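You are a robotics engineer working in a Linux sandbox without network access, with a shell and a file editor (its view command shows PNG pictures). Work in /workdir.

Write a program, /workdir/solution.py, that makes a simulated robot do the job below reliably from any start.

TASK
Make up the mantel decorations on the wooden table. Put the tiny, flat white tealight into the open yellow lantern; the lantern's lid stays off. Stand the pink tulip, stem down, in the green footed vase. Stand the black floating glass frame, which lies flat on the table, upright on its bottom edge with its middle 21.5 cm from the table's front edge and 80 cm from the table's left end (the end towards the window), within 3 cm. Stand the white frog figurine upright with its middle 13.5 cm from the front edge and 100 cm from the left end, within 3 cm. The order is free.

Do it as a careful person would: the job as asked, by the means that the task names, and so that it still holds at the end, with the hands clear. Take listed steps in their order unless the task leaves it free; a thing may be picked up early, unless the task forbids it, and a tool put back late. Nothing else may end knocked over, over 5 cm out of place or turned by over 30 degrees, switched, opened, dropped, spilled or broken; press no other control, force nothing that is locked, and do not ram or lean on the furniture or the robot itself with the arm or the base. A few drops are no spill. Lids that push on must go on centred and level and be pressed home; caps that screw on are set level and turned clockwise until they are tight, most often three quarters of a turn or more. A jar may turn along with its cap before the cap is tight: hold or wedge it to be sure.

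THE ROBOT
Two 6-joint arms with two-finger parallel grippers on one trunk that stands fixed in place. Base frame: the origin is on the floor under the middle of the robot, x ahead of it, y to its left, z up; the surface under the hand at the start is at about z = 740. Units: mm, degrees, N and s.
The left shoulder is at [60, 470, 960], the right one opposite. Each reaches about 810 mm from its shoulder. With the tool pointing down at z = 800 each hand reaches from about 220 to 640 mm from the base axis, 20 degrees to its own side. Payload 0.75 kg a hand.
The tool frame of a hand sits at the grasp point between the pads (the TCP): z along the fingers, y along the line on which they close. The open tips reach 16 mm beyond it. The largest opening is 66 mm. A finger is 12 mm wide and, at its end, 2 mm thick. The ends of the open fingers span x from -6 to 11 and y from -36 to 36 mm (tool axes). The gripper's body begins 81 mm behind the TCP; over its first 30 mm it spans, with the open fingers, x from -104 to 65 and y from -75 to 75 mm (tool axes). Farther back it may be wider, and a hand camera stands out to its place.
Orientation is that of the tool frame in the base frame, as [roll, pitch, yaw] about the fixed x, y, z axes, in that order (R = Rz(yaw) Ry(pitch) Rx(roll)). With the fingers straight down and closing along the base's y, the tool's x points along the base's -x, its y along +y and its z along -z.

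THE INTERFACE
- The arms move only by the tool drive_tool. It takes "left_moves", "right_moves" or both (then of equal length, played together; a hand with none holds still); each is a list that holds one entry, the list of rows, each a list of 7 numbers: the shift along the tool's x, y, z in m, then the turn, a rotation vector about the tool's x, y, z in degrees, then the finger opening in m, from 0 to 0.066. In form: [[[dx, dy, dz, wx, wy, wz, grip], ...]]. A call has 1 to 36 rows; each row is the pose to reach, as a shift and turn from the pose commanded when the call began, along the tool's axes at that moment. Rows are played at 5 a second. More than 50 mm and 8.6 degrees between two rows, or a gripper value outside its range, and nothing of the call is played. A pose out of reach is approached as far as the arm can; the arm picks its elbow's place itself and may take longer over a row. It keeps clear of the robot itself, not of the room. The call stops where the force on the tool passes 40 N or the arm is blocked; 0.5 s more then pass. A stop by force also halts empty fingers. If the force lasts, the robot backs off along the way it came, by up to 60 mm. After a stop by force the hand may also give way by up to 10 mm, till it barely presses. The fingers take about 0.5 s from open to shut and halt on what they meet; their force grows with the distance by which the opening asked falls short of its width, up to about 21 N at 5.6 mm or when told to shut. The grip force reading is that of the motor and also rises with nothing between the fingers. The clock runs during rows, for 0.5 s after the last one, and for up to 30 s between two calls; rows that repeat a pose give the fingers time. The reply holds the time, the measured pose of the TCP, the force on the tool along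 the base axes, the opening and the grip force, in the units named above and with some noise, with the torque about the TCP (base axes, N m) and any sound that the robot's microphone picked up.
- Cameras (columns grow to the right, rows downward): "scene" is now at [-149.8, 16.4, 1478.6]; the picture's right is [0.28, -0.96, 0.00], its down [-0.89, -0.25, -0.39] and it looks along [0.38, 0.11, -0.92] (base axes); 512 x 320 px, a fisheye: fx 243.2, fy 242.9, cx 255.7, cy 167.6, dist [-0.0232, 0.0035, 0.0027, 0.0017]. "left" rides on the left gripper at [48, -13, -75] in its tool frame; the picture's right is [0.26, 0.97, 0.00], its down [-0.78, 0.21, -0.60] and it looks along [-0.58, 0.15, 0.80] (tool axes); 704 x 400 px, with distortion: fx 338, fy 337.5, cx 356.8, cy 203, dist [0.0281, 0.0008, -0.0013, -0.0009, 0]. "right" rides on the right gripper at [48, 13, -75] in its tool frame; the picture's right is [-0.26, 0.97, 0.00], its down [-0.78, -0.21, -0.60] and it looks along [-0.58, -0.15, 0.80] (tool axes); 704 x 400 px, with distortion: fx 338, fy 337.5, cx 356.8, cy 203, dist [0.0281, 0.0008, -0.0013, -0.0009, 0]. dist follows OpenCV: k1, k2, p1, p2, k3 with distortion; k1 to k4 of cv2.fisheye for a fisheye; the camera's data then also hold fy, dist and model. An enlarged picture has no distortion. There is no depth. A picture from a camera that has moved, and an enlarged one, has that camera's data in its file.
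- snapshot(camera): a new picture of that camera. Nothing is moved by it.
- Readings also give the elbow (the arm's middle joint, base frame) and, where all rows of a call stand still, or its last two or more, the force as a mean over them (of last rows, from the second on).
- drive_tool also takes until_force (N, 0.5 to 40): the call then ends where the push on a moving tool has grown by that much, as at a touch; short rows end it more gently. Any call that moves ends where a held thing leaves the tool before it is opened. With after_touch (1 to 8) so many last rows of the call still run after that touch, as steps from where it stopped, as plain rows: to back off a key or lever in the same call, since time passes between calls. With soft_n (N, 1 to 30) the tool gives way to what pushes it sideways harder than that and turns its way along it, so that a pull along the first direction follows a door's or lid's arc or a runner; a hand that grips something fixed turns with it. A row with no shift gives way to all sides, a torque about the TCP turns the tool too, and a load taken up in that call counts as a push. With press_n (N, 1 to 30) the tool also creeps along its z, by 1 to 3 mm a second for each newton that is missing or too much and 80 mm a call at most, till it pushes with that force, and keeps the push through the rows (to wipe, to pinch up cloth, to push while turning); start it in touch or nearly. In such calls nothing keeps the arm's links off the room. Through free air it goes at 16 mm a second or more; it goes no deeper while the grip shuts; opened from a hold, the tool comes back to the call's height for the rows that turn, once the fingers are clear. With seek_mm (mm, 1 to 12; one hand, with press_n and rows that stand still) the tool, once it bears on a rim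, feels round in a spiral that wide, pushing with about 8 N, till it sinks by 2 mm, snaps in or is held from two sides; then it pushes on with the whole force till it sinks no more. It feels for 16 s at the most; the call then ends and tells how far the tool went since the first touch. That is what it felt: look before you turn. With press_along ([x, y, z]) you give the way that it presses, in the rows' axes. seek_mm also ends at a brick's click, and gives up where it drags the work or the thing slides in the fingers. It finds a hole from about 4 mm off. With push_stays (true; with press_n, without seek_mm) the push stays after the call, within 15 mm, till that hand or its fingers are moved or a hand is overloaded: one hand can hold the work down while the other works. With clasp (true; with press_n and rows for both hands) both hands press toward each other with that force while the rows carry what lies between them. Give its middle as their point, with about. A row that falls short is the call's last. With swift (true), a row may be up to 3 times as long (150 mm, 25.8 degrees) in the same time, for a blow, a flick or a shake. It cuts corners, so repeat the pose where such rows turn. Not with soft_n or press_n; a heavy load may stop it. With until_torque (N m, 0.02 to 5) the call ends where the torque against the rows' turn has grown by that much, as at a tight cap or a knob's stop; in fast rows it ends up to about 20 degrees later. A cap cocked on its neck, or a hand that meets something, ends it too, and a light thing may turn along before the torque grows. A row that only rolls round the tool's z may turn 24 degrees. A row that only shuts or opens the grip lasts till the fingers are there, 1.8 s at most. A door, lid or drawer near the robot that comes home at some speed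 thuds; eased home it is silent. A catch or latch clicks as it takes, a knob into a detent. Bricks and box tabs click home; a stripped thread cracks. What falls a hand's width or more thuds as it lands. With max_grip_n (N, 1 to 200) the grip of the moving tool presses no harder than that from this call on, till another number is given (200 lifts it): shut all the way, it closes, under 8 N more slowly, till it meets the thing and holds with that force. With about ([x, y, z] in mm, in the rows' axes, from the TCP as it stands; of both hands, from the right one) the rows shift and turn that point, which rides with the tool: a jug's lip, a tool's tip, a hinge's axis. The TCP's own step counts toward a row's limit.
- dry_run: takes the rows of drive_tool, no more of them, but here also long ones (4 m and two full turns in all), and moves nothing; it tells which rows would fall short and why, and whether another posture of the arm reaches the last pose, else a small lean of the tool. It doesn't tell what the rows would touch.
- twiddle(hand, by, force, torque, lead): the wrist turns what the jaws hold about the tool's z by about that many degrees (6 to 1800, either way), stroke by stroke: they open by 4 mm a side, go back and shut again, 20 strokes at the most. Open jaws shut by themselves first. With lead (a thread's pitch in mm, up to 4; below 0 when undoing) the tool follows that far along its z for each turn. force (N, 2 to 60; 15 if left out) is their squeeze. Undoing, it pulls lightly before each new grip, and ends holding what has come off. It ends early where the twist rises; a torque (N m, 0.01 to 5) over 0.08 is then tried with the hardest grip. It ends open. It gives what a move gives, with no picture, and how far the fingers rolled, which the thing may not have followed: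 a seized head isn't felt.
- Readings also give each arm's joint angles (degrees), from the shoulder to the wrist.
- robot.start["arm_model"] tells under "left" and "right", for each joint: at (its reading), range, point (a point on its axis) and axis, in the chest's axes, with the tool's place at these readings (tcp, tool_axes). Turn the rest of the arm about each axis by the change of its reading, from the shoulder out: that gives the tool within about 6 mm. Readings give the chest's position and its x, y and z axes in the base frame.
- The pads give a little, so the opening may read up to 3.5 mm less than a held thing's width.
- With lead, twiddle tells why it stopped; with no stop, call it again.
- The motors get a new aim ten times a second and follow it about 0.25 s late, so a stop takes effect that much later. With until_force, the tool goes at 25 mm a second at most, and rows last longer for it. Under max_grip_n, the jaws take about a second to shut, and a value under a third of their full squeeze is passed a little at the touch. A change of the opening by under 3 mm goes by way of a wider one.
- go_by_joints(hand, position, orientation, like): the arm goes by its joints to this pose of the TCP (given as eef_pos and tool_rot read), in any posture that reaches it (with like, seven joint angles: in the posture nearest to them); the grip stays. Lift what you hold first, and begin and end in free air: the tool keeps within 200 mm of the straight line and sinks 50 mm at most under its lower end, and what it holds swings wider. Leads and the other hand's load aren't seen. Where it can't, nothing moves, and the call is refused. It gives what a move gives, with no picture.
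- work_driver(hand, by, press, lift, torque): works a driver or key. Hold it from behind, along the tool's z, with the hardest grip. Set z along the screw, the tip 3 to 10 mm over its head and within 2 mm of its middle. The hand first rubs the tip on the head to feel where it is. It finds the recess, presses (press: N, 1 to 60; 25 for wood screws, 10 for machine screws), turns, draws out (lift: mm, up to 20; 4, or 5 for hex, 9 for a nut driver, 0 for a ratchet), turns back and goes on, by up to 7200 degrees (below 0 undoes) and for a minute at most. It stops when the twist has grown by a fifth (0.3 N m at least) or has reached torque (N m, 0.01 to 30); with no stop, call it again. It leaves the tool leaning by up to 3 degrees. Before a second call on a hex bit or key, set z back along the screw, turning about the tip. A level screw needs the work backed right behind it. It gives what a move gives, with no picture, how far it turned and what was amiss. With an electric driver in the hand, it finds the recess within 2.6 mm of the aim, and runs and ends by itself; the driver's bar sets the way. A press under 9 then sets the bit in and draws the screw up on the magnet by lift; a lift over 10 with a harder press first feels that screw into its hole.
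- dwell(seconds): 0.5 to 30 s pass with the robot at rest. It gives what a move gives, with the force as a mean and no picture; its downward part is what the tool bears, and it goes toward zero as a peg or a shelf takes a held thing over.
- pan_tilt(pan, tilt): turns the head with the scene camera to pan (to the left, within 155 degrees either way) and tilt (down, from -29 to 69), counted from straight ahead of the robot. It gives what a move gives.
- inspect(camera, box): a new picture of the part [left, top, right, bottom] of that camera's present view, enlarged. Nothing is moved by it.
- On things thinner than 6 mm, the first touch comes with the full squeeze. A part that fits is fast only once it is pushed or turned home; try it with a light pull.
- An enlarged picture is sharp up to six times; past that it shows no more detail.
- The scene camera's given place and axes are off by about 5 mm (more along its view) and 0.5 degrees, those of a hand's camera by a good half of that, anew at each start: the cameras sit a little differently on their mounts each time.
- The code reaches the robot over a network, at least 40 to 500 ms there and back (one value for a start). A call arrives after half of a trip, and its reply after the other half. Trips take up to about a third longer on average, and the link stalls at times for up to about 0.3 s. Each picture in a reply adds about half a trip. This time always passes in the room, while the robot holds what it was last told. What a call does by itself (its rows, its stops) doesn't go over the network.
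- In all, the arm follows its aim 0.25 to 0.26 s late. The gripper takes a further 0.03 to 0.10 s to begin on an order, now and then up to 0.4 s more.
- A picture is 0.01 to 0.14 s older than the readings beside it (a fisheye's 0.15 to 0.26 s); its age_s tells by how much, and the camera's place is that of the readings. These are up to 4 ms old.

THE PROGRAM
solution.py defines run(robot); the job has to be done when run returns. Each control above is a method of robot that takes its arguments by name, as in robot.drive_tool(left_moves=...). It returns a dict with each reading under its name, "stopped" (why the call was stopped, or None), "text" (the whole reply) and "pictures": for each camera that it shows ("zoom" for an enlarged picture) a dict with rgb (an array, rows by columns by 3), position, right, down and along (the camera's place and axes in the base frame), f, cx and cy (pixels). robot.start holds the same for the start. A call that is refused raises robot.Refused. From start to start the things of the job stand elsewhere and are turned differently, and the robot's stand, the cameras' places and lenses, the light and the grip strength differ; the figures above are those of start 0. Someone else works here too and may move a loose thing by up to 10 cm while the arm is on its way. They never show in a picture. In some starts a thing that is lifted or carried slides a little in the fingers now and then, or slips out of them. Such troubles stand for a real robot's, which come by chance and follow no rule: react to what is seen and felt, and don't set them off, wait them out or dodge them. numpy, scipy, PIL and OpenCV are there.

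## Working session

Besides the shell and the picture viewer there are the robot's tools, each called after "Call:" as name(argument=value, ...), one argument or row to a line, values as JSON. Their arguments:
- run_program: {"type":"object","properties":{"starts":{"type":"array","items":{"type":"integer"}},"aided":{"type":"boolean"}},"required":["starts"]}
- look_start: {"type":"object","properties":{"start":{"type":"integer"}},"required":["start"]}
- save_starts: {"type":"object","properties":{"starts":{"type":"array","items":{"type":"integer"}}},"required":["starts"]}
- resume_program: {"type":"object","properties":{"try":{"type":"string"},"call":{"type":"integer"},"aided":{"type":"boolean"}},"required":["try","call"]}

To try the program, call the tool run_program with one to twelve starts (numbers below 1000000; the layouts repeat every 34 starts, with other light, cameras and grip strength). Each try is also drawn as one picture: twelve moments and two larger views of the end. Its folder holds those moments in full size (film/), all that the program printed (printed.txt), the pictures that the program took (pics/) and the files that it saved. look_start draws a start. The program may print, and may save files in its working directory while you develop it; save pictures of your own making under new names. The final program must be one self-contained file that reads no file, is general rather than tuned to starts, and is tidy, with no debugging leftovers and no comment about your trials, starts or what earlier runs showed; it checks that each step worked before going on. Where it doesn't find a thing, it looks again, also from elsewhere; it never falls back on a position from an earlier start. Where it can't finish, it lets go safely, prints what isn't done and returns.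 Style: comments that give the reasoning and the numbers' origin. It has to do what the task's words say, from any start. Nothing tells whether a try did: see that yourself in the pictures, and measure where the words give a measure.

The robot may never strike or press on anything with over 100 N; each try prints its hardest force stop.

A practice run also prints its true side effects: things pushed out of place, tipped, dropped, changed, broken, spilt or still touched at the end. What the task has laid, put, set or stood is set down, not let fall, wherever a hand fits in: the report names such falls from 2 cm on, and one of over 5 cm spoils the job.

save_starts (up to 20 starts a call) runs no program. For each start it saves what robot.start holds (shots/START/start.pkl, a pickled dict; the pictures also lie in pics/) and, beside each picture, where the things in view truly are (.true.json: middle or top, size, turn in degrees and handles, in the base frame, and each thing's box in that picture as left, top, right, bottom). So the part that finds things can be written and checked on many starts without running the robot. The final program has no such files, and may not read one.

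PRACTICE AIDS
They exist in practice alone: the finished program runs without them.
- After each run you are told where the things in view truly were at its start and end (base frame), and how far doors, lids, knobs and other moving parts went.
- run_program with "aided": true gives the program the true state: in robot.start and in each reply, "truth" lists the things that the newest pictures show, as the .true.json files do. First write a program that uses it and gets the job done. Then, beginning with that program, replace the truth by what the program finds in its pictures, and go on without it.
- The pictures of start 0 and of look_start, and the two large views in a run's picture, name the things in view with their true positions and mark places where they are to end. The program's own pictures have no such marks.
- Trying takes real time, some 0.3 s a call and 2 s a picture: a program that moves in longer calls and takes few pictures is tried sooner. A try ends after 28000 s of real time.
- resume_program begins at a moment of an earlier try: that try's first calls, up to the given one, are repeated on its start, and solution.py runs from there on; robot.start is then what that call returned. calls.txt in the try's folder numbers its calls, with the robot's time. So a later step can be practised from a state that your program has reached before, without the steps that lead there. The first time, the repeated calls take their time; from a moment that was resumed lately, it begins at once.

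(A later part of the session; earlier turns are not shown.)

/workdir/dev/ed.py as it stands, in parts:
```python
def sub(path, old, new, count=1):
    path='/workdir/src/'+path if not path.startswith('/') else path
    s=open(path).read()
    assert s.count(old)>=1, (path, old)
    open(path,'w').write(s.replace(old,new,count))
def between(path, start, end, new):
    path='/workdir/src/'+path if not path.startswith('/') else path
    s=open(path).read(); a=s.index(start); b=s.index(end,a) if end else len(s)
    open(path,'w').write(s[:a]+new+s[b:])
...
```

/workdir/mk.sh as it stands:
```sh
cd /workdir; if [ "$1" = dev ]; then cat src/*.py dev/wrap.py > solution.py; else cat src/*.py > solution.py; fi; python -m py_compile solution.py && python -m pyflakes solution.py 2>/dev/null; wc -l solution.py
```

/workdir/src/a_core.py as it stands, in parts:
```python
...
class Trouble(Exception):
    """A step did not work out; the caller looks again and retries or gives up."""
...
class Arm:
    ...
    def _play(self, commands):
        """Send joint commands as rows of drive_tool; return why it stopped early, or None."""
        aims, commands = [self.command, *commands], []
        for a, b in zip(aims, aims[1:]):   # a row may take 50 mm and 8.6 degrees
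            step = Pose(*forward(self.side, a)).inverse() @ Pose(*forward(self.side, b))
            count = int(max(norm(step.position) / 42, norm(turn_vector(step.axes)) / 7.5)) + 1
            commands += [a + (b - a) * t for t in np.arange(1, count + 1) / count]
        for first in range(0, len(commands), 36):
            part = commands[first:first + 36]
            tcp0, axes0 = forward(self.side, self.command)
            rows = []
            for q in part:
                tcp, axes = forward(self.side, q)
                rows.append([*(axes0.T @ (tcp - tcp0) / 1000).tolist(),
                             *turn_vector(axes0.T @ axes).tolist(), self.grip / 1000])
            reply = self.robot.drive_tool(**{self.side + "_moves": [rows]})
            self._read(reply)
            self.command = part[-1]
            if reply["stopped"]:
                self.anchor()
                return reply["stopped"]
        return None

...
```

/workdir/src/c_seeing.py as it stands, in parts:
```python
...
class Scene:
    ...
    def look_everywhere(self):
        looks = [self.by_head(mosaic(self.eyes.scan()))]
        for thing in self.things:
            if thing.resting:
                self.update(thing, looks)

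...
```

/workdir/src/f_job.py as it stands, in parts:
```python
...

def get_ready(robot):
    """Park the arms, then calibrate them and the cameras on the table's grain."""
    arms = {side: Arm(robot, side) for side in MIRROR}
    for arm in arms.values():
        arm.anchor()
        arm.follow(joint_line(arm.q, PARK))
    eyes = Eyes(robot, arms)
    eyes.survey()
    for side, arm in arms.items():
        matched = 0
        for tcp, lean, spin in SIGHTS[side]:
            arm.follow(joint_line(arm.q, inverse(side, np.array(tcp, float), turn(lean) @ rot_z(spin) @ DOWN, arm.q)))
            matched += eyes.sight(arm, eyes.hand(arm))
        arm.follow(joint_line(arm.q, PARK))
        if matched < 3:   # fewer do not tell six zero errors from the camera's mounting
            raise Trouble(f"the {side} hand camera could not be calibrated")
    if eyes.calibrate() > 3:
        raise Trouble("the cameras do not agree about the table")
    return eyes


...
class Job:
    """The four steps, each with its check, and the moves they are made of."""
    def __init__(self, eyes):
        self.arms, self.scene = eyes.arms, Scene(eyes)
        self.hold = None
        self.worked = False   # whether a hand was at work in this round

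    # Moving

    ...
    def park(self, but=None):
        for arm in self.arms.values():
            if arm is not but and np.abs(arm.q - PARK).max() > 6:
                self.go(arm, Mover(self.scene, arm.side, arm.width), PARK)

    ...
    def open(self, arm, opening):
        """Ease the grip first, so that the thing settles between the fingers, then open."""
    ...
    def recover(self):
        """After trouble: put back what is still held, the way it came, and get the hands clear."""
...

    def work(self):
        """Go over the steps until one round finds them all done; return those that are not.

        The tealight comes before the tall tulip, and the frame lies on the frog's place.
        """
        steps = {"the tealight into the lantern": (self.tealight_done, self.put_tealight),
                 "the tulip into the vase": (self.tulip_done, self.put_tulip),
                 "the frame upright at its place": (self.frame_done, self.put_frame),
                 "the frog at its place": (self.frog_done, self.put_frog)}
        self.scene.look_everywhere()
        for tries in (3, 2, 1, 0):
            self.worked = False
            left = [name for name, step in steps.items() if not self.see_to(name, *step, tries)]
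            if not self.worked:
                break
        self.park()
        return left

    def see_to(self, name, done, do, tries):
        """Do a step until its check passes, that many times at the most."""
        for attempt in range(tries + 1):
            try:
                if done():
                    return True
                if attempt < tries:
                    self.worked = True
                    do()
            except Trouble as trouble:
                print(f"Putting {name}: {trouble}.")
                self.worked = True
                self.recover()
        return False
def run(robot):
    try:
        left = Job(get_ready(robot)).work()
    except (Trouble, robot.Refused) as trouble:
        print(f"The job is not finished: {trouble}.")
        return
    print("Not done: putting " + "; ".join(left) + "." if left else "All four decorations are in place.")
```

```bash
cd /workdir && cat src/d_room.py src/e_plans.py; cat dev/wrap.py
```

```text
# ---------------------------------------------------------------- planning

ROOMY = 18.0      # a gap that needs no bettering: the hand strays by a few mm when it goes slowly
TIGHT = 3.0       # the least gap that is accepted
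OPEN_AIR = 45.0   # from this gap on, the hand may swing and go fast
STEP = 16.0       # between the poses of a way that are checked
FINGER_SKIN = np.unique(np.concatenate([skin(part, 11) for part in FINGER]).round(), axis=0)
GRIPPER_SKIN = np.concatenate([skin(part, 18) for part in GRIPPER])


class Way(NamedTuple):
    """A way between a pose of the tool and open air."""

    pose: Pose
    path: list   # joint angles, from the pose outwards in steps of STEP
    gap: float
    merit: float


class Mover:
    """Plans for one arm, with its fingers at an opening and perhaps a load held with some grasp."""

    def __init__(self, scene, side, opening, spared=(), load=None, grasp=None):
        """Close in, the table and the `spared` things may be touched: by the load if there is one."""
        self.scene, self.side, self.spared, self.load = scene, side, spared, load
        self.body = np.concatenate([*both_fingers(FINGER_SKIN, opening), GRIPPER_SKIN])
        self.first_free = 10 + len(self.body) if load else 0   # of the points in `gaps`
        if load:
            self.body = np.concatenate([self.body, grasp.local(load.shape.points[::3])])

    def gaps(self, q):
        """The least distances (mm, up to 60) of arm and load: to what they must not touch, and to all."""
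        elbow, wrist, tcp, axes = chain(self.side, q)
        links = elbow + np.outer(np.arange(10) / 9, wrist - elbow)
        points = np.concatenate([links, Pose(tcp, axes).apply(self.body)])
        radii = np.r_[[LINK_RADIUS] * 10, np.zeros(len(self.body))]
        hard, soft = [60.0], [(points[:, 2] - radii).min() - TABLE_Z]
        for thing in self.scene.known():
            near = np.flatnonzero(lengths(points - thing.pose.position) - radii < thing.shape.reach + 60)
            if len(near) and thing is not self.load:
                gap = thing.shape.distance(thing.pose.local(points[near])) - radii[near]
                soft.append(gap.min())
                hard.append(gap[near < self.first_free].min(initial=60) if thing in self.spared else gap.min())
        on_table = self.scene.table.local(points) * [1, -1, 1]
        extent = np.array([(min(column) - 100, max(column) + 100) for column in on_table[::8].T.tolist()]).T
        for depth, from_left, height in KEEP_OUT:
            low, high = np.array([depth, from_left, (-100, height)], float).T
            if np.all(low < extent[1]) and np.all(high > extent[0]):
                hard.append((to_box(on_table, low, high) - radii).min())
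        # The robot itself: upper arm, forearm, both pedestals and the head's mast. Its own
        # parts move together, so half the gap will do.
        posts = np.array([shoulder("left"), shoulder("right"), (-170, 0, 1500)])
        gap = to_segments(points[10:][self.body[:, 2] > -135][::2], np.array([elbow, elbow, *posts]),
                          np.array([shoulder(self.side), wrist, *posts * [1, 1, 0]]))[0]
        hard.append(2 * (gap.min(1) - [60, 40, 90, 90, 90]).min())
        # The robot guards its plate by its readings, which are up to 10 mm off there.
        hard.append((to_box(points, *PLATE) - radii).min() - 10)
        return min(hard), min(hard + soft)

    def out_from(self, q, direction):
        """The way from the joint angles q towards open air, as far as the arm reaches.

        Fingers that straddle a thing, or point down, first draw back along themselves.
        """
        start = pose = Pose(*forward(self.side, q))
        drawing = start.axes[2, 2] < -0.7 or self.spared and not self.load
        path, gap, free = [q], 60.0, self.gaps(q)[1]
        while free < OPEN_AIR and len(path) < 28:
            pose = backed_off(pose, STEP) if drawing and len(path) == 1 else pose.shifted(direction * STEP)
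            step = straight(self.side, path[-1], *pose)
            if step is None:
                break
            path.append(step[-1])
            here, free = self.gaps(step[-1])
            gap = min(gap, here)
        return Way(start, path, gap, min(gap, ROOMY) - (OPEN_AIR - min(free, OPEN_AIR)) / 3)

    def best_out(self, q, directions=None, enough=ROOMY):
        """Of the ways out, the best: upwards, back along the fingers, or up and towards the robot."""
        tcp, axes = forward(self.side, q)
        homewards = unit((shoulder(self.side) - tcp) * [1, 1, 0])
        best = None
        for direction in directions or (UP, -axes[:, 2], unit(UP - [0.3, 0, 0]), unit(UP + 0.4 * homewards)):
            way = self.out_from(q, direction)
            if best is None or way.merit > best.merit + 0.5:
                best = way
            if best.merit >= enough - 0.5:
                break
        return best

    def best_way(self, options, directions=None):
        """The best way to any of the (tool pose, cost in mm of gap) on offer; None if all are too tight."""
        ranked = []
        for pose, cost in options:
            q = inverse(self.side, *pose, PARK)
            if q is not None:
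                gap = min(self.gaps(q)[0], ROOMY)
                if gap >= TIGHT:
                    ranked.append((gap, cost + posture_cost(q), q))
        best = None
        for gap, cost, q in sorted(ranked, key=lambda entry: entry[1] - entry[0]):
            if best is not None and gap - cost <= best.merit:
                break
            way = self.best_out(q, directions, gap)
            way = way._replace(gap=min(way.gap, gap), merit=min(way.merit, gap) - cost)
            if way.gap >= TIGHT and (best is None or way.merit > best.merit):
                best = way
        return best

    def trace(self, q, poses):
        """The joint path from q straight through some tool poses, and its least gap; or None."""
        path = [q]
        for pose in poses:
            step = straight(self.side, path[-1], *pose)
            if step is None:
                return None
            path += step
        return path, min(self.gaps(q)[0] for q in path[1:])

    def route(self, start, goal):
        """A joint path through open air: direct, with the arm raised, or by a detour."""
        need = min(28.0, self.gaps(start)[1] - 2, self.gaps(goal)[1] - 2)
        rng = np.random.default_rng(0)
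        lift = np.array([0, -1.0, 0, 0, 0, 0])   # at the shoulder: up and back
        detours = [[start + a * lift, goal + b * lift] for a, b in
                   ((0, 0), (10, 0), (0, 10), (10, 10), (25, 10), (10, 25), (25, 25))]
        detours += [[start + a * lift, PARK, goal + a * lift] for a in (0, 10, 25)]
        detours += [[start + a * lift, (start + goal) / 2 + 15 * lift + rng.normal(0, 25, 6), goal + b * lift]
                    for a, b in rng.choice([0, 10, 25], (200, 2))]
        for detour in detours:
            stops = [start, *np.clip(detour, JOINT_RANGE[:, 0] + 5, JOINT_RANGE[:, 1] - 5), goal]
            path = [q for a, b in zip(stops, stops[1:]) for q in joint_line(a, b, 2.0)]
            if all(self.gaps(q)[1] >= need for q in path[4::5] + path):
                return path
        raise Trouble(f"the {self.side} arm finds no free route")


def backed_off(pose, distance):
    return pose.shifted(-distance * pose.axes[:, 2])


def posture_cost(q):
    """In mm of gap: for a twisted wrist, a joint near its stop, and a straight elbow or wrist."""
    to_stop = np.minimum(q - JOINT_RANGE[:, 0], JOINT_RANGE[:, 1] - q).min()
    return (0.012 * np.abs(q[3:] - [0, 50, 0]).sum() + 0.5 * max(0, 14 - to_stop)
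            + 0.2 * max(0, 55 - q[2]) + 0.3 * max(0, 20 - abs(q[4])))


# The task's places: mm from the front edge and from the left end.
FRAME_PLACE = (215, 800)
FROG_PLACE = (135, 1000)
BLOOM_OPENING = 44.0   # 7 mm on each side of the bloom


class NoRoom(Trouble):
    """No grasp leaves the hand enough room."""


class Pick(NamedTuple):
    """How to take a thing up."""

    side: str
    grasp: Pose      # of the tool, in the thing's frame
    opening: float   # to come in with
    way: Way
    merit: float


def sides_by_nearness(point):
    return sorted(MIRROR, key=lambda side: norm(shoulder(side) - point))


def choose_pick(scene, thing, opening, grasp_sets, placing):
    """The pick with the most room both for taking a thing and for what follows.

    `grasp_sets` holds (cost, grasps); the grasps of a set are alike for what follows, and
    placing(pick) gives the merit of that, or None.
    """
    # Where the thing lies close to another, no way of placing it has more room than that.
    hope = min([ROOMY] + [other.shape.distance(other.pose.local(thing.points())).min()
                          for other in scene.known() if other is not thing]) - 2
    best = None
    for rank, side in enumerate(sides_by_nearness(thing.pose.position)):
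        mover = Mover(scene, side, opening, [thing])
        for cost, grasps in sorted(grasp_sets, key=lambda entry: entry[0]):
            cost += 4 * rank
            if best is not None and ROOMY - 2 + hope - cost <= best.merit:
                break
            way = mover.best_way([(thing.pose @ grasp, 0) for grasp in grasps])
            if way is None or best is not None and way.merit + hope - cost <= best.merit:
                continue
            pick = Pick(side, thing.pose.inverse() @ way.pose, opening, way, way.merit - cost)
            merit = placing(pick)
            if merit is not None and (best is None or pick.merit + merit > best.merit):
                best = pick._replace(merit=pick.merit + merit)
    if best is None:
        raise NoRoom(f"no hand has room to take the {thing.name} to its place")
    return best


def cramped(scene, planner):
    """Whether a pick would leave less than 7 mm: the hand and the things are each known to 3 mm."""
    try:
        return planner(scene).way.gap < 7
    except NoRoom:
        return True


def pinch(tips, axes):
    """The tool's pose with its fingertips' middle at a point."""
    return Pose(np.asarray(tips, float) - FINGERTIP * axes[:, 2], axes)


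def corner_dip(lean):
    """How far a leaning fingertip's corner reaches past its middle; it is 10 to 12 mm wide."""
    return 6 * abs(np.sin(np.radians(lean)))


def tealight_pick(scene):
    """From above with the tips 3 mm off the table. A lean at the pick is the lean at the lantern."""
    grasp_sets = [(0.12 * abs(lean), [pinch(UP * (3 + corner_dip(lean)), rot_z(yaw) @ rot_y(lean) @ DOWN)
                                      for yaw in range(0, 360, 15)])
                  for lean in (0, 10, -10, 20, -20, 30, -30)]

    def placing(pick):
        way = tealight_drop(scene, pick.side, pick.grasp)
        return way and way.merit

    return choose_pick(scene, scene.tealight, 56, grasp_sets, placing)


def tealight_drop(scene, side, grasp):
    """The hand does not fit into the lantern: the tealight goes level, as deep as the fingers go."""
    rim = scene.lantern.pose.position + UP * LANTERN.height
    options = [(Pose(rim - UP * depth, rot_z(spin)) @ grasp, 0.45 * (25 - depth))
               for depth in (25, 15, 5) for spin in range(0, 360, 15)]
    return Mover(scene, side, 2 * TEALIGHT.radius + 6, (), scene.tealight, grasp).best_way(options)


def tulip_pick(scene):
    """By the bloom: the stem below the leaves goes deep into the vase, and between them fingers catch.

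    The tips go as far past the bloom's middle as the table allows, 11 mm at the most.
    """
    tulip = scene.tulip
    level = rot_z(heading(tulip.pose.axes[:, 0]))
    grasp_sets = []
    for along, lean, roll, flip in product((0, -7), (0, 10, -10, 20, -20, 30), (0, 8, -8, 15, -15), (0, 180)):
        pose = pinch(tulip.pose.apply([along, 0, 0]), level @ rot_x(roll) @ rot_y(-lean) @ rot_z(flip) @ DOWN)
        lowest = min(pose.apply(finger)[:, 2].min() for finger in both_fingers(FINGER[0], BLOOM_OPENING))
        past = min(11, (lowest - TABLE_Z - 1.5) / -pose.axes[2, 2])
        if past > 5.5:
            grasp_sets.append((0.1 * abs(lean) + 0.25 * abs(roll) - 0.3 * along,
                               [tulip.pose.inverse() @ backed_off(pose, -past)]))

    def placing(pick):
        if pick.side != sides_by_nearness(scene.vase.pose.position)[0]:   # the other hand is to watch
            return None
        way = tulip_insertion(scene, pick.side, pick.grasp)
        return way and way.merit

    return choose_pick(scene, tulip, BLOOM_OPENING, grasp_sets, placing)


def tulip_insertion(scene, side, grasp):
    """Straight down till the stem's end is 2 mm over the vase's floor, the leaves centred in the neck."""
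    floor = scene.vase.pose.position + UP * (VASE_FLOOR + 2)
    upright = Pose(np.array([0, 5, -STEM_END[0]]), rot_y(-90))
    releaser = Mover(scene, side, WIDE, [scene.tulip])
    sight = unit((floor - scene.eyes.whole.position) * [1, 1, 0])
    options = []
    for spin in range(0, 360, 10):
        pose = Pose(floor, rot_z(spin)) @ upright @ grasp
        q = inverse(side, *pose, PARK)
        back = None if q is None else releaser.trace(q, [backed_off(pose, 70)])
        if back is not None and back[1] >= TIGHT:
            hiding = max(0, pose.axes[:, 2] @ sight - 0.75)   # the hand between the head and the stem
            options.append((pose, max(0, ROOMY - back[1]) + 20 * hiding))
    return Mover(scene, side, 30, [scene.vase], scene.tulip, grasp).best_way(options, [UP])


def laying(scene, thing, side, grasp, opening, spots):
    """The way down to the best of some (pose on the table, cost) for a held thing."""
    return Mover(scene, side, opening, (), thing, grasp).best_way([(pose @ grasp, cost) for pose, cost in spots])


def pick_to_lay(scene, thing, opening, grasp_sets, spots):
    def placing(pick):
        way = laying(scene, thing, pick.side, pick.grasp, opening, spots)
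        return way and way.merit

    return choose_pick(scene, thing, opening, grasp_sets, placing)


def berths(scene, thing, start, side, grasps):
    """Spots where a thing, lying as at `start`, leaves room to spare for one of some grasps."""
    taker = Mover(scene, side, WIDE, [thing])
    lying = start.shifted(-at_height(start.position, TABLE_Z))
    spots = []
    for depth, from_left, yaw in product(range(40, 281, 40), range(100, 1400, 50), range(0, 360, 30)):
        pose = Pose(scene.on_table(depth, from_left), rot_z(yaw)) @ lying
        points = pose.apply(thing.shape.points[::8])
        depths = scene.table.local(points)[:, 0]
        if depths.min() < 20 or depths.max() > 280 or any(
                other.shape.distance(other.pose.local(points)).min() < ROOMY
                for other in scene.known() if other is not thing):
            continue
        postures = [inverse(side, *pose @ grasp, PARK) for grasp in grasps]
        room = max((min(taker.gaps(q)[0], 30) - posture_cost(q) for q in postures if q is not None), default=0)
        if room > 10:
            spots.append((pose, (30 - room) / 2 + 0.02 * norm(pose.position - start.position)))
    return sorted(spots, key=lambda spot: spot[1])[:80]


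def tulip_berths(scene, start):
    level = Pose(start.position + 4 * UP, rot_z(heading(start.axes[:, 0])))
    grasps = [start.inverse() @ level @ Pose(np.zeros(3), rot_z(flip) @ DOWN) for flip in (0, 180)]
    return berths(scene, scene.tulip, start, sides_by_nearness(scene.vase.pose.position)[0], grasps)


def stem_pick(scene):
    """By the bare stem, to lay the tulip elsewhere. It lies so low that the tips go to the table."""
    tulip = scene.tulip
    level = rot_z(heading(tulip.pose.axes[:, 0]))
    grasp_sets = []
    for along in (-150, -170, -190, -210):   # the nearer to the bloom, the better it is balanced
        spot = tulip.pose.apply([along, np.interp(along, *np.array(STEM).T[:2]), 0])
        for lean in (0, 15, -15, 30, 45):
            tips = at_height(spot, TABLE_Z + corner_dip(lean))
            grasp_sets.append((0.1 * abs(lean) + 0.08 * (-150 - along),
                               [tulip.pose.inverse() @ pinch(tips, level @ rot_y(-lean) @ rot_z(flip) @ DOWN)
                                for flip in (0, 180)]))
    return pick_to_lay(scene, tulip, 26, grasp_sets, tulip_berths(scene, tulip.pose))


def frame_pick(scene):
    """The top rail is pinched from the face's side, with one fingertip 2 mm off the glass."""
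    x, y, _ = FRAME.HALF
    grasp_sets = [(0.1 * abs(lean) + 0.15 * abs(aside),
                   [pinch((aside, y - FRAME.RAIL / 2, FRAME.GLASS + 2 + corner_dip(lean)),
                          rot_y(lean) @ rot_z(flip) @ DOWN)])
                  for lean in (0, 10, -10, 20, -20, 30, -30) for aside in (0, 25, -25) for flip in (0, 180)]

    def placing(pick):
        carry = frame_carry(scene, pick.side, pick.grasp, pick.way.path[0], scene.frame.pose)
        return carry and carry.merit

    return choose_pick(scene, scene.frame, 40, grasp_sets, placing)


class Carry(NamedTuple):
    """A low way for a held thing to just above its place, where it is to end, and the merit."""

    path: list
    goal: Pose
    merit: float


def best_carry(scene, side, thing, grasp, width, opening, q, options):
    """The best of (the thing's poses on its way, its goal, cost)."""
    holder, releaser = Mover(scene, side, width, (), thing, grasp), Mover(scene, side, opening, [thing])
    best, hope = None, min(holder.gaps(q)[0], ROOMY) - 3
    for poses, goal, cost in sorted(options, key=lambda option: option[2]):
        if best is not None and hope - cost <= best.merit:
            break
        there = holder.trace(q, [pose @ grasp for pose in poses])
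        if there is None or there[1] < TIGHT:
            continue
        away = releaser.trace(there[0][-1], [goal @ grasp, backed_off(goal @ grasp, 50)])
        if away is not None and away[1] >= TIGHT:
            merit = min(there[1], away[1], ROOMY) - cost - max(posture_cost(q) for q in there[0][::3])
            if best is None or merit > best.merit:
                best = Carry(there[0], goal, merit)
    return best


def frame_carry(scene, side, grasp, q, start):
    """Raise the frame about its bottom edge, then take it to its place 6 mm above the table.

    Held by one rail, the frame can hang but not stick out level, so its bottom edge stays on
    the table up to 60 degrees. It slides along its own length only: a sideways drag would turn
    it in the fingers. Sliding keeps the wrist, which ends 22 cm before it, clear of the robot.
    """
    place = scene.on_table(*FRAME_PLACE)
    across, top = start.axes[:, 0], start.axes[:, 1]
    edge = start.apply(-FRAME.HALF * [0, 1, 1])
    ahead = np.cross(UP, across)
    raised = angle_between(ahead, top)
    wanted = float(np.clip((place - edge) @ ahead + FRAME.HALF[2], 0, 200)) * (raised < 60)
    options = []
    for slide in {wanted, wanted * 0.6, wanted * 0.3}:
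        rise = [start.turned(turn(across * (90 - raised) * t), edge)
                .shifted(ahead * slide * t + UP * 6 * np.clip(3 * t - 2, 0, 1)) for t in np.arange(1, 10) / 9]
        for swing in (0, 15, -15, 30, -30):
            goal = Pose(place, scene.table.axes @ rot_z(swing)) @ FRAME.STANDING
            for height, cost in ((6, 0), (130, 8)):   # the second passes over the frog
                over = [pose.shifted(UP * (TABLE_Z + FRAME.HALF[1] + height - pose.position[2]))
                        for pose in (rise[-1], goal)]
                options.append((rise + over + [goal.shifted(UP * 6)], goal,
                                cost + 0.25 * abs(swing) + 0.03 * (wanted - slide)))
    return best_carry(scene, side, scene.frame, grasp, FRAME.RAIL, 40, q, options)


def frog_spots(scene):
    """Upright at its place, best facing the front."""
    return [(Pose(scene.on_table(*FROG_PLACE), scene.table.axes @ rot_z(yaw)), 0.04 * abs(yaw))
            for yaw in range(-180, 180, 15)]


def frog_pick(scene):
    """By the head, from its face to its back, which is over its centre of mass."""
    grasp_sets = [(0.15 * abs(lean) + 0.2 * abs(twist),
                   [Pose(FROG_HEAD, rot_z(twist) @ rot_x(lean) @ rot_z(flip) @ DOWN)])
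                  for lean in (0, 15, -15, 30, -30) for twist in (0, 20, -20) for flip in (90, -90)]

    def placing(pick):
        carry = frog_carry(scene, pick.side, pick.grasp, pick.way.path[0], scene.frog.pose)
        return carry and carry.merit

    return choose_pick(scene, scene.frog, WIDE, grasp_sets, placing)


def frog_carry(scene, side, grasp, q, start):
    """Low over the table where the way is free, so that a slip would do no harm."""
    options = []
    for (goal, cost), height in product(frog_spots(scene)[::2], (15, 60, 130, 260)):
        over = [Pose(at_height(pose.position, TABLE_Z + height), pose.axes) for pose in (start, goal)]
        options.append((over + [goal.shifted(UP * 15)], goal, cost + 0.08 * (height - 15)))
    return best_carry(scene, side, scene.frog, grasp, 40, WIDE, q, options)


def lying_frog_grasps(pose, lean, twist=0):
    """By the sides of the head. The hand leans towards the crown, by what it will point down once that is up."""
    crownwards = Pose(pose.apply(FROG_HEAD), rot_z(heading(pose.axes[:, 2]) + twist))
    return [pose.inverse() @ crownwards @ Pose(np.zeros(3), rot_y(lean) @ rot_z(flip) @ DOWN) for flip in (0, 180)]


def frog_berths(scene, start):
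    side = sides_by_nearness(scene.on_table(*FROG_PLACE))[0]
    return berths(scene, scene.frog, start, side, lying_frog_grasps(start, 45))


def lying_frog_pick(scene, leans, spots):
    """The leans come best first."""
    grasp_sets = [(rank + 0.25 * abs(twist), [grasp]) for rank, lean in enumerate(leans) for twist in (0, 15, -15)
                  for grasp in lying_frog_grasps(scene.frog.pose, lean, twist)]
    return pick_to_lay(scene, scene.frog, WIDE, grasp_sets, spots)


def frog_raising_pick(scene):
    return lying_frog_pick(scene, (45, 30, 60, 15, 0), frog_spots(scene))


def frog_shifting_pick(scene):
    """Past 30 degrees towards its feet, the fingers would meet the belly."""
    return lying_frog_pick(scene, (0, -15, -30), frog_berths(scene, scene.frog.pose))


def viewpoint(scene, side, eye, point):
    """The way to where the hand camera is at `eye` and sees a point.

    It sees from 5 to 66 degrees off the fingers, and past their tips from 35 degrees on.
    """
    sight = point - eye
    aim = rot_z(heading(sight)) @ rot_y(angle_between(sight, UP))
    options = [(Pose(eye, aim @ rot_z(roll) @ rot_y(off)) @ Pose(-HAND_CAMERA), 0.1 * (48 - off))
               for off in (48, 30, 15) for roll in range(0, 360, 30)]
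    return Mover(scene, side, WIDE).best_way(options, [UP])


# ===== development wrapper
import time as _time, pickle as _pk, traceback as _tb
np.set_printoptions(linewidth=200,suppress=True,precision=1)
_S={'truth':{}, 't':0, 'n':0, 'calls':0, 'ind':0}
_LOG=open('log.txt','w')
_NAMES={'tealight':'tealight','lantern':'ceramic lantern','vase':'footed vase','tulip':'silk tulip','frame':'floating frame','frog':'frog figurine'}
class _Proxy:
    def __init__(s,r): s._r=r
    def __getattr__(s,k):
        v=getattr(s._r,k)
        if k in('start','Refused'): return v
        def f(**kw):
            o=v(**kw); _S['t']=o.get('time',_S['t']); _S['calls']+=1
            if o.get('stopped'): _log('STOPPED',k,o['stopped'])
            for line in o.get('text','').split('\n'):
                if any(w in line.lower() for w in('sound','thud','heard','click')): _log('SOUND',line[:150])
            for t in o.get('truth') or []:
                if t['name']=='floating frame' and t['centre'][0]>575 and t['centre'][2]==854 and t['yaw']==78: continue
                old=_S['truth'].get(t['name']); _S['truth'][t['name']]=t
                if old and t['name'] in _NAMES.values() and 'centre' in t and (norm(np.subtract(old['centre'],t['centre']))>2.5 or abs(old['tilt']-t['tilt'])>2) and not (_S.get('job') and _S['job'].hold and _NAMES[_S['job'].hold.thing.name]==t['name']):
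                    _log('   truth',t['name'],old['centre'],'->',t['centre'],'yaw',t['yaw'],'tilt',t['tilt'])
            return o
        return f
def _log(*a): print('%5.0f #%d'%(_S['t'],_S['calls']),' '*_S['ind'],*a,flush=True,file=_LOG)
def _mid(th):
    if th.name=='tulip': return th.pose.apply([-105,-1,0])
    return th.pose.position
def _err(th):
    t=_S['truth'].get(_NAMES.get(th.name))
    if th.pose is None: return 'NONE'
    return _mid(th)[:2]-t['centre'][:2] if t else _mid(th)[:2]
def _patch():
    def trace(cls,name,fmt=lambda r:r,args=lambda *a:''):
        f=getattr(cls,name) if isinstance(cls,type) else globals()[name]
        def g(*a,**k):
            t0=_time.time(); _S['ind']+=1
            try: r=f(*a,**k)
            except Trouble as e: _S['ind']-=1; _log(name,'TROUBLE',e); raise
            _S['ind']-=1; _log(name,args(*a),'->',fmt(r),'(%.0fs)'%(_time.time()-t0)); return r
        if isinstance(cls,type): setattr(cls,name,g)
        else: globals()[name]=g
    way=lambda w: w and 'gap %.0f tilt %.0f n%d q%s'%(w.gap,angle_between(w.pose.axes[:,2],-UP),len(w.path),np.round(w.path[0]).astype(int).tolist())
    for n in('tealight_done','tulip_done','frame_done','frog_done','put_tealight','put_tulip','put_frame','put_frog','recover','lay','look_at_tulip'): trace(Job,n)
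    trace(Job,'come_in',args=lambda s,a,m,w,t,*r:f'{t.name} {way(w)} miss {a.tcp-w.pose.position} F {a.force}')
    trace(Job,'take',lambda h:f'{h.arm.side} w {h.width:.1f} grasp {h.grasp.position}')
    trace(Job,'release'); trace(Job,'look_down',lambda r:r is not None)
    trace(Scene,'fit_held_tulip',lambda m:'seen %.2f pur %.2f spill %.2f'%m[2:]+f' mid {m.pose.apply([-105,-1,0])} tilt {angle_between(m.pose.axes[:,0],UP):.0f}',lambda s,a,l:f'was {_mid(s.tulip)} true {[_S["truth"].get("silk tulip",{}).get(k) for k in ("centre","tilt")]}')
    up=Scene.update; pend=[]
    def update(s,th,looks):
        before=th.pose; up(s,th,looks); e=_err(th)
        moved=0 if before is None or th.pose is None else norm(th.pose.position-before.position)
        if th.name!='lid' and (isinstance(e,str) or (_S['truth'] and norm(e-_S.setdefault('e'+th.name,e))>3.5) or moved>4 or before is None) or th.name=='lid' and moved>6: _log('   upd',th.name,'seen' if th.seen else 'hidden','err' if _S['truth'] else 'at',e,'moved %.0f'%moved,'' if th.pose is None else 'yaw %.0f'%heading(th.pose.axes[:,0]))
    Scene.update=update
    lk=Scene._look
    def look(s,cam,view,parts):
        _S['n']+=1
        d=dict(view.__dict__); d['rgb']=cv2.imencode('.png',view.rgb)[1]
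        _pk.dump(dict(cam=cam,view=d,parts=parts,wood=s.wood.get(cam),truth=dict(_S['truth']),things={t.name:(t.pose and tuple(t.pose),t.resting) for t in s.things},table=tuple(s.table) if hasattr(s,'table') else None,arms={k:(a.q,a.width) for k,a in s.arms.items()},cal=(s.eyes.error,{k:(a.zero,a.mount,a.drift,a.grip) for k,a in s.arms.items()}),woods=s.wood),open('look_%04d.pkl'%_S['calls'],'wb'))
        return lk(s,cam,view,parts)
    Scene._look=look
    fo=Arm.follow
    def follow(a,path,*r,**k):
        fo(a,path,*r,**k); e=a.q-path[-1]
        if abs(e).max()>2.5 or norm(a.force)>26: _log('   follow miss',a.side,e,'F',a.force,'q',np.round(a.q))
        h=_S.get('job') and _S['job'].hold
        if h and h.arm is a:
            t=_S['truth'].get(_NAMES[h.thing.name])
            if t:
                l=a.pose.local(t['centre']); o=_S.get('held')
                if o is None or o[0] is not h or norm(l-o[1])>3: _log('   held',h.thing.name,'in tool',l,'tilt',t['tilt'],'w',a.width,'z',round(a.tcp[2])); _S['held']=(h,l)
    Arm.follow=follow
    ca=Eyes.calibrate
    def cal(s):
        r=ca(s); _log('calib rms %.2f n%d'%(r,len(s.sightings)),s.error,[(a.zero,a.mount[:3]) for a in s.arms.values()]); return r
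    Eyes.calibrate=cal
    ji=Job.__init__
    def jinit(s,e): ji(s,e); _S['job']=s
    Job.__init__=jinit
    si=Scene.__init__
    def init(s,e):
        si(s,e); t=_S['truth'].get('framing table'); _log('table',s.table.position[:2],'%.2f'%heading(s.table.axes[:,0]),'true',t and np.array(t['top'][:2])+[-320,900])
    Scene.__init__=init
_run=run
def run(robot):
    _patch(); t0=_time.time()
    try: _run(_Proxy(robot))
    except Exception: print(_tb.format_exc())
    _log('real %.0f'%(_time.time()-t0)); _LOG.close()
```

```bash
cd /workdir && cat dev/ed.py && python - <<'E'
exec(open('dev/ed.py').read())
sub(A,'''            reply = self.robot.drive_tool(**{self.side + "_moves": [rows]})
''','''            try:
                reply = self.robot.drive_tool(**{self.side + "_moves": [rows]})
            except self.robot.Refused as refusal:
                raise Trouble(f"a move of the {self.side} arm was refused: {refusal}") from None
''')
sub(F,'''        self.worked = False   # whether a hand was at work in this round
''','''        self.worked = False   # whether a hand was at work in this round
        self.finished = set()
''')
between(F,'''    def work(self):''','''def run(robot):''','''    def work(self):
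        """Go over the steps until one round finds them all done."""
        steps = [(self.tealight_done, self.put_tealight), (self.tulip_done, self.put_tulip),
                 (self.frame_done, self.put_frame), (self.frog_done, self.put_frog)]
        self.scene.look_everywhere()
        for tries in (3, 2, 1, 0):
            self.worked = False
            for name, step in zip(STEPS, steps):
                self.see_to(name, *step, tries)
            if not self.worked:
                break
        self.park()

    def see_to(self, name, done, do, tries):
        """Do a step until its check passes, that many times at the most."""
        self.finished.discard(name)
        for attempt in range(tries + 1):
            try:
                if done():
                    self.finished.add(name)
                    return
                if attempt < tries:
                    self.worked = True
                    do()
            except Trouble as trouble:
                print(f"Putting {name}: {trouble}.")
                self.worked = True
                self.recover()


''')
s=open(F).read()
s=s[:s.index('def run(robot):')]+'''def run(robot):
    job = None
    try:
        job = Job(get_ready(robot))
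        job.work()
    except (Trouble, robot.Refused) as trouble:
        print(f"Stopping: {trouble}.")
    left = [name for name in STEPS if job is None or name not in job.finished]
    print("Not done: putting " + "; ".join(left) + "." if left else "All four decorations are in place.")
'''
s=s.replace('''def get_ready(robot):''','''# The tealight comes before the tall tulip, and the frame lies on the frog's place.
STEPS = ("the tealight into the lantern", "the tulip into the vase", "the frame upright at its place",
         "the frog at its place")


def get_ready(robot):''',1)
open(F,'w').write(s)
E
sed -n '/def work/,$p' src/f_job.py; sh mk.sh dev
```

```text
def sub(path, old, new, count=1):
    path='/workdir/src/'+path if not path.startswith('/') else path
    s=open(path).read()
    assert s.count(old)>=1, (path, old)
    open(path,'w').write(s.replace(old,new,count))
def between(path, start, end, new):
    path='/workdir/src/'+path if not path.startswith('/') else path
    s=open(path).read(); a=s.index(start); b=s.index(end,a) if end else len(s)
    open(path,'w').write(s[:a]+new+s[b:])
A,B,C,D,E,F='a_core.py','b_shapes.py','c_seeing.py','d_room.py','e_plans.py','f_job.py'
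    def work(self):
        """Go over the steps until one round finds them all done."""
        steps = [(self.tealight_done, self.put_tealight), (self.tulip_done, self.put_tulip),
                 (self.frame_done, self.put_frame), (self.frog_done, self.put_frog)]
        self.scene.look_everywhere()
        for tries in (3, 2, 1, 0):
            self.worked = False
            for name, step in zip(STEPS, steps):
                self.see_to(name, *step, tries)
            if not self.worked:
                break
        self.park()

    def see_to(self, name, done, do, tries):
        """Do a step until its check passes, that many times at the most."""
        self.finished.discard(name)
        for attempt in range(tries + 1):
            try:
                if done():
                    self.finished.add(name)
                    return
                if attempt < tries:
                    self.worked = True
                    do()
            except Trouble as trouble:
                print(f"Putting {name}: {trouble}.")
                self.worked = True
                self.recover()


def run(robot):
    try:
        left = Job(get_ready(robot)).work()
    except (Trouble, robot.Refused) as trouble:
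        print(f"The job is not finished: {trouble}.")
        return
    print("Not done: putting " + "; ".join(left) + "." if left else "All four decorations are in place.")
2117 solution.pyTraceback (most recent call last):
  File "<stdin>", line 43, in <module>
FileNotFoundError: [Errno 2] No such file or directory: 'f_job.py'
```

```bash
cd /workdir && python - <<'E'
exec(open('dev/ed.py').read())
between(F,'def run(robot):',None,'''def run(robot):
    job = None
    try:
        job = Job(get_ready(robot))
        job.work()
    except (Trouble, robot.Refused) as trouble:
        print(f"Stopping: {trouble}.")
    left = [name for name in STEPS if job is None or name not in job.finished]
    print("Not done: putting " + "; ".join(left) + "." if left else "All four decorations are in place.")
''')
sub(F,'''def get_ready(robot):''','''# The tealight comes before the tall tulip, and the frame lies on the frog's place.
STEPS = ("the tealight into the lantern", "the tulip into the vase", "the frame upright at its place",
         "the frog at its place")


def get_ready(robot):''')
E
sh mk.sh dev
```

```text
2124 solution.py
```

Call:
run_program(
  starts=[103,128,104,105],
  aided=true,
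)

```text
start 103: the program ran to its end; ended at 501 s after 221 calls; force stops 0; side effects: none; picture: runs/019_start103/film.png
truly, at the start (base frame, mm): tealight middle [290.0, 350.0, 748.0], turned -90.0 degrees; ceramic lantern middle [362.0, 181.0, 848.0], turned -68.0 degrees; silk tulip middle [366.0, 309.0, 751.0], turned -90.0 degrees; footed vase middle [302.0, 456.0, 828.0], turned -40.0 degrees; floating frame middle [354.0, -130.0, 755.0], turned 90.0 degrees; framing table top [525.0, -100.0, 740.0], turned -90.0 degrees; frog figurine middle [352.0, -452.0, 790.0], turned -90.0 degrees; top rail middle [580.0, -350.0, 957.0], turned 78.0 degrees; glazed beach photo middle [580.0, -350.0, 853.0], turned 78.0 degrees; flameless candle middle [530.0, 320.0, 791.0], turned -90.0 degrees
truly, at the end (base frame, mm): tealight middle [363.0, 182.0, 753.0], turned -32.0 degrees; ceramic lantern middle [362.0, 181.0, 848.0], turned -68.0 degrees; silk tulip middle [304.0, 472.0, 892.0], turned -177.0 degrees; footed vase middle [302.0, 456.0, 828.0], turned -40.0 degrees; floating frame middle [415.0, -4.0, 854.0], turned 90.0 degrees; frog figurine middle [330.0, -199.0, 790.0], turned -90.0 degrees
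truly, parts that move: green candle key slides from 0 (shut) to 2 (open) mm: -0 at the start, -0 to -0 on the way, -0 at the end; cream candle key slides from 0 (shut) to 2 (open) mm: -0 at the start, -0 to -0 on the way, -0 at the end; right framing table drawer slides from 0 (shut) to 685 (open) mm: 0 at the start, 0 to 0 on the way, 0 at the end
All four decorations are in place.

start 128: the program ran to its end; ended at 1181 s after 535 calls; force stops 1, the hardest at 50 N; side effects: none; picture: runs/019_start128/film.png
truly, at the start (base frame, mm): tealight middle [369.0, 58.0, 748.0], turned -173.0 degrees; ceramic lantern middle [509.0, 39.0, 848.0], turned -108.0 degrees; silk tulip middle [466.0, 159.0, 751.0], turned -90.0 degrees; footed vase middle [524.0, 311.0, 828.0], turned 98.0 degrees; floating frame middle [454.0, -280.0, 755.0], turned 90.0 degrees; framing table top [625.0, -250.0, 740.0], turned -90.0 degrees; frog figurine middle [408.0, -439.0, 790.0], turned -90.0 degrees; glazed poppy photo middle [453.0, -280.0, 756.0], turned 90.0 degrees; floating frame pane middle [453.0, -280.0, 754.0], turned 90.0 degrees
truly, at the end (base frame, mm): tealight middle [507.0, 37.0, 753.0], turned -160.0 degrees; ceramic lantern middle [509.0, 39.0, 848.0], turned -108.0 degrees; silk tulip middle [367.0, 260.0, 752.0], turned -169.0 degrees; footed vase middle [524.0, 311.0, 828.0], turned 98.0 degrees; floating frame middle [520.0, -153.0, 854.0], turned 90.0 degrees; framing table top [625.0, -250.0, 740.0], turned -90.0 degrees; frog figurine middle [436.0, -358.0, 790.0], turned -88.0 degrees
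truly, parts that move: minute hand turns from 0 (shut) to 360 (open) degrees: 0 at the start, 0 to 0 on the way, 0 at the end; hour hand turns from 0 (shut) to 360 (open) degrees: -0 at the start, -0 to -0 on the way, -0 at the end; second hand turns from 0 (shut) to 360 (open) degrees: -0 at the start, -0 to -0 on the way, -0 at the end; cream candle key slides from 0 (shut) to 2 (open) mm: -0 at the start, -0 to -0 on the way, -0 at the end; green candle key slides from 0 (shut) to 2 (open) mm: -0 at the start, -0 to -0 on the way, -0 at the end; left framing table drawer slides from 0 (shut) to 685 (open) mm: 0 at the start, 0 to 0 on the way, 0 at the end; right framing table drawer slides from 0 (shut) to 685 (open) mm: 0 at the start, 0 to 0 on the way, 0 at the end
Putting the tulip into the vase: the tulip is not seen in the fingers.
Putting the tulip into the vase: the tulip is not seen in the fingers.
Putting the tulip into the vase: the tulip is not seen in the fingers.
Putting the frame upright at its place: the right arm was stopped: stopped in row 11 (right hand): the held thing left the tool; the commanded pose is now the measured one.
Putting the tulip into the vase: the tulip could not be brought to the vase.
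Putting the tulip into the vase: the tulip is not seen in the fingers.
Putting the tulip into the vase: the tulip is not seen in the fingers.
Not done: putting the tulip into the vase.

start 104: the program ran to its end; ended at 830 s after 487 calls; force stops 0; side effects: none; picture: runs/019_start104/film.png
truly, at the start (base frame, mm): tealight middle [325.0, 435.0, 748.0], turned 146.0 degrees; ceramic lantern middle [495.0, 211.0, 848.0], turned -176.0 degrees; silk tulip middle [466.0, 309.0, 751.0], turned -90.0 degrees; footed vase middle [434.0, 499.0, 828.0], turned 23.0 degrees; floating frame middle [454.0, -130.0, 755.0], turned 90.0 degrees; framing table top [625.0, -100.0, 740.0], turned -90.0 degrees; frog figurine middle [388.0, -441.0, 790.0], turned -90.0 degrees; glazed poppy photo middle [453.0, -130.0, 756.0], turned 90.0 degrees; floating frame pane middle [453.0, -130.0, 754.0], turned 90.0 degrees
truly, at the end (base frame, mm): tealight middle [495.0, 212.0, 753.0], turned 132.0 degrees; ceramic lantern middle [495.0, 211.0, 848.0], turned -176.0 degrees; silk tulip middle [466.0, 309.0, 751.0], turned -90.0 degrees; footed vase middle [434.0, 499.0, 828.0], turned 23.0 degrees; floating frame middle [511.0, -3.0, 854.0], turned 90.0 degrees; frog figurine middle [429.0, -210.0, 790.0], turned -88.0 degrees
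truly, parts that move: green candle key slides from 0 (shut) to 2 (open) mm: -0 at the start, -0 to -0 on the way, -0 at the end; minute hand turns from 0 (shut) to 360 (open) degrees: 0 at the start, 0 to 0 on the way, 0 at the end; hour hand turns from 0 (shut) to 360 (open) degrees: -0 at the start, -0 to -0 on the way, -0 at the end; cream candle key slides from 0 (shut) to 2 (open) mm: -0 at the start, -0 to -0 on the way, -0 at the end; left framing table drawer slides from 0 (shut) to 685 (open) mm: 0 at the start, 0 to 0 on the way, 0 at the end; second hand turns from 0 (shut) to 360 (open) degrees: -0 at the start, -0 to -0 on the way, -0 at the end; right framing table drawer slides from 0 (shut) to 685 (open) mm: 0 at the start, 0 to 0 on the way, 0 at the end
Putting the tulip into the vase: the tulip could not be approached.
Putting the tulip into the vase: the tulip could not be approached.
Putting the tulip into the vase: the tulip could not be approached.
Putting the tulip into the vase: the tulip could not be approached.
Putting the tulip into the vase: the tulip could not be approached.
Putting the tulip into the vase: the tulip could not be approached.
Not done: putting the tulip into the vase.

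start 105: the program ran to its end; ended at 749 s after 537 calls; force stops 0; side effects: none; picture: runs/019_start105/film.png
truly, at the start (base frame, mm): tealight middle [290.0, 366.0, 748.0], turned -146.0 degrees; ceramic lantern middle [403.0, 138.0, 848.0], turned 15.0 degrees; silk tulip middle [366.0, 259.0, 751.0], turned -90.0 degrees; footed vase middle [410.0, 371.0, 828.0], turned -155.0 degrees; floating frame middle [354.0, -180.0, 755.0], turned 90.0 degrees; framing table top [525.0, -150.0, 740.0], turned -90.0 degrees; frog figurine middle [443.0, -425.0, 790.0], turned -90.0 degrees; glazed poppy photo middle [353.0, -180.0, 756.0], turned 90.0 degrees; floating frame pane middle [353.0, -180.0, 754.0], turned 90.0 degrees; top rail middle [457.0, -180.0, 755.0], turned 90.0 degrees
truly, at the end (base frame, mm): tealight middle [402.0, 137.0, 753.0], turned 125.0 degrees; ceramic lantern middle [403.0, 138.0, 848.0], turned 15.0 degrees; silk tulip middle [366.0, 259.0, 751.0], turned -90.0 degrees; footed vase middle [410.0, 371.0, 828.0], turned -155.0 degrees; floating frame middle [419.0, -55.0, 854.0], turned 90.0 degrees; frog figurine middle [337.0, -256.0, 790.0], turned -89.0 degrees; lantern lid middle [350.0, 600.0, 790.0], turned -90.0 degrees
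truly, parts that move: cream candle key slides from 0 (shut) to 2 (open) mm: -0 at the start, -0 to -0 on the way, -0 at the end; green candle key slides from 0 (shut) to 2 (open) mm: -0 at the start, -0 to -0 on the way, -0 at the end; minute hand turns from 0 (shut) to 360 (open) degrees: 0 at the start, 0 to 0 on the way, 0 at the end; second hand turns from 0 (shut) to 360 (open) degrees: -0 at the start, -0 to -0 on the way, -0 at the end; hour hand turns from 0 (shut) to 360 (open) degrees: -0 at the start, -0 to -0 on the way, -0 at the end; right framing table drawer slides from 0 (shut) to 685 (open) mm: 0 at the start, 0 to 0 on the way, 0 at the end
Putting the tulip into the vase: the tulip could not be approached.
Putting the tulip into the vase: the tulip could not be approached.
Putting the tulip into the vase: the tulip could not be approached.
Putting the tulip into the vase: the tulip could not be approached.
Putting the tulip into the vase: the tulip could not be approached.
Putting the tulip into the vase: the tulip could not be approached.
Not done: putting the tulip into the vase.
```

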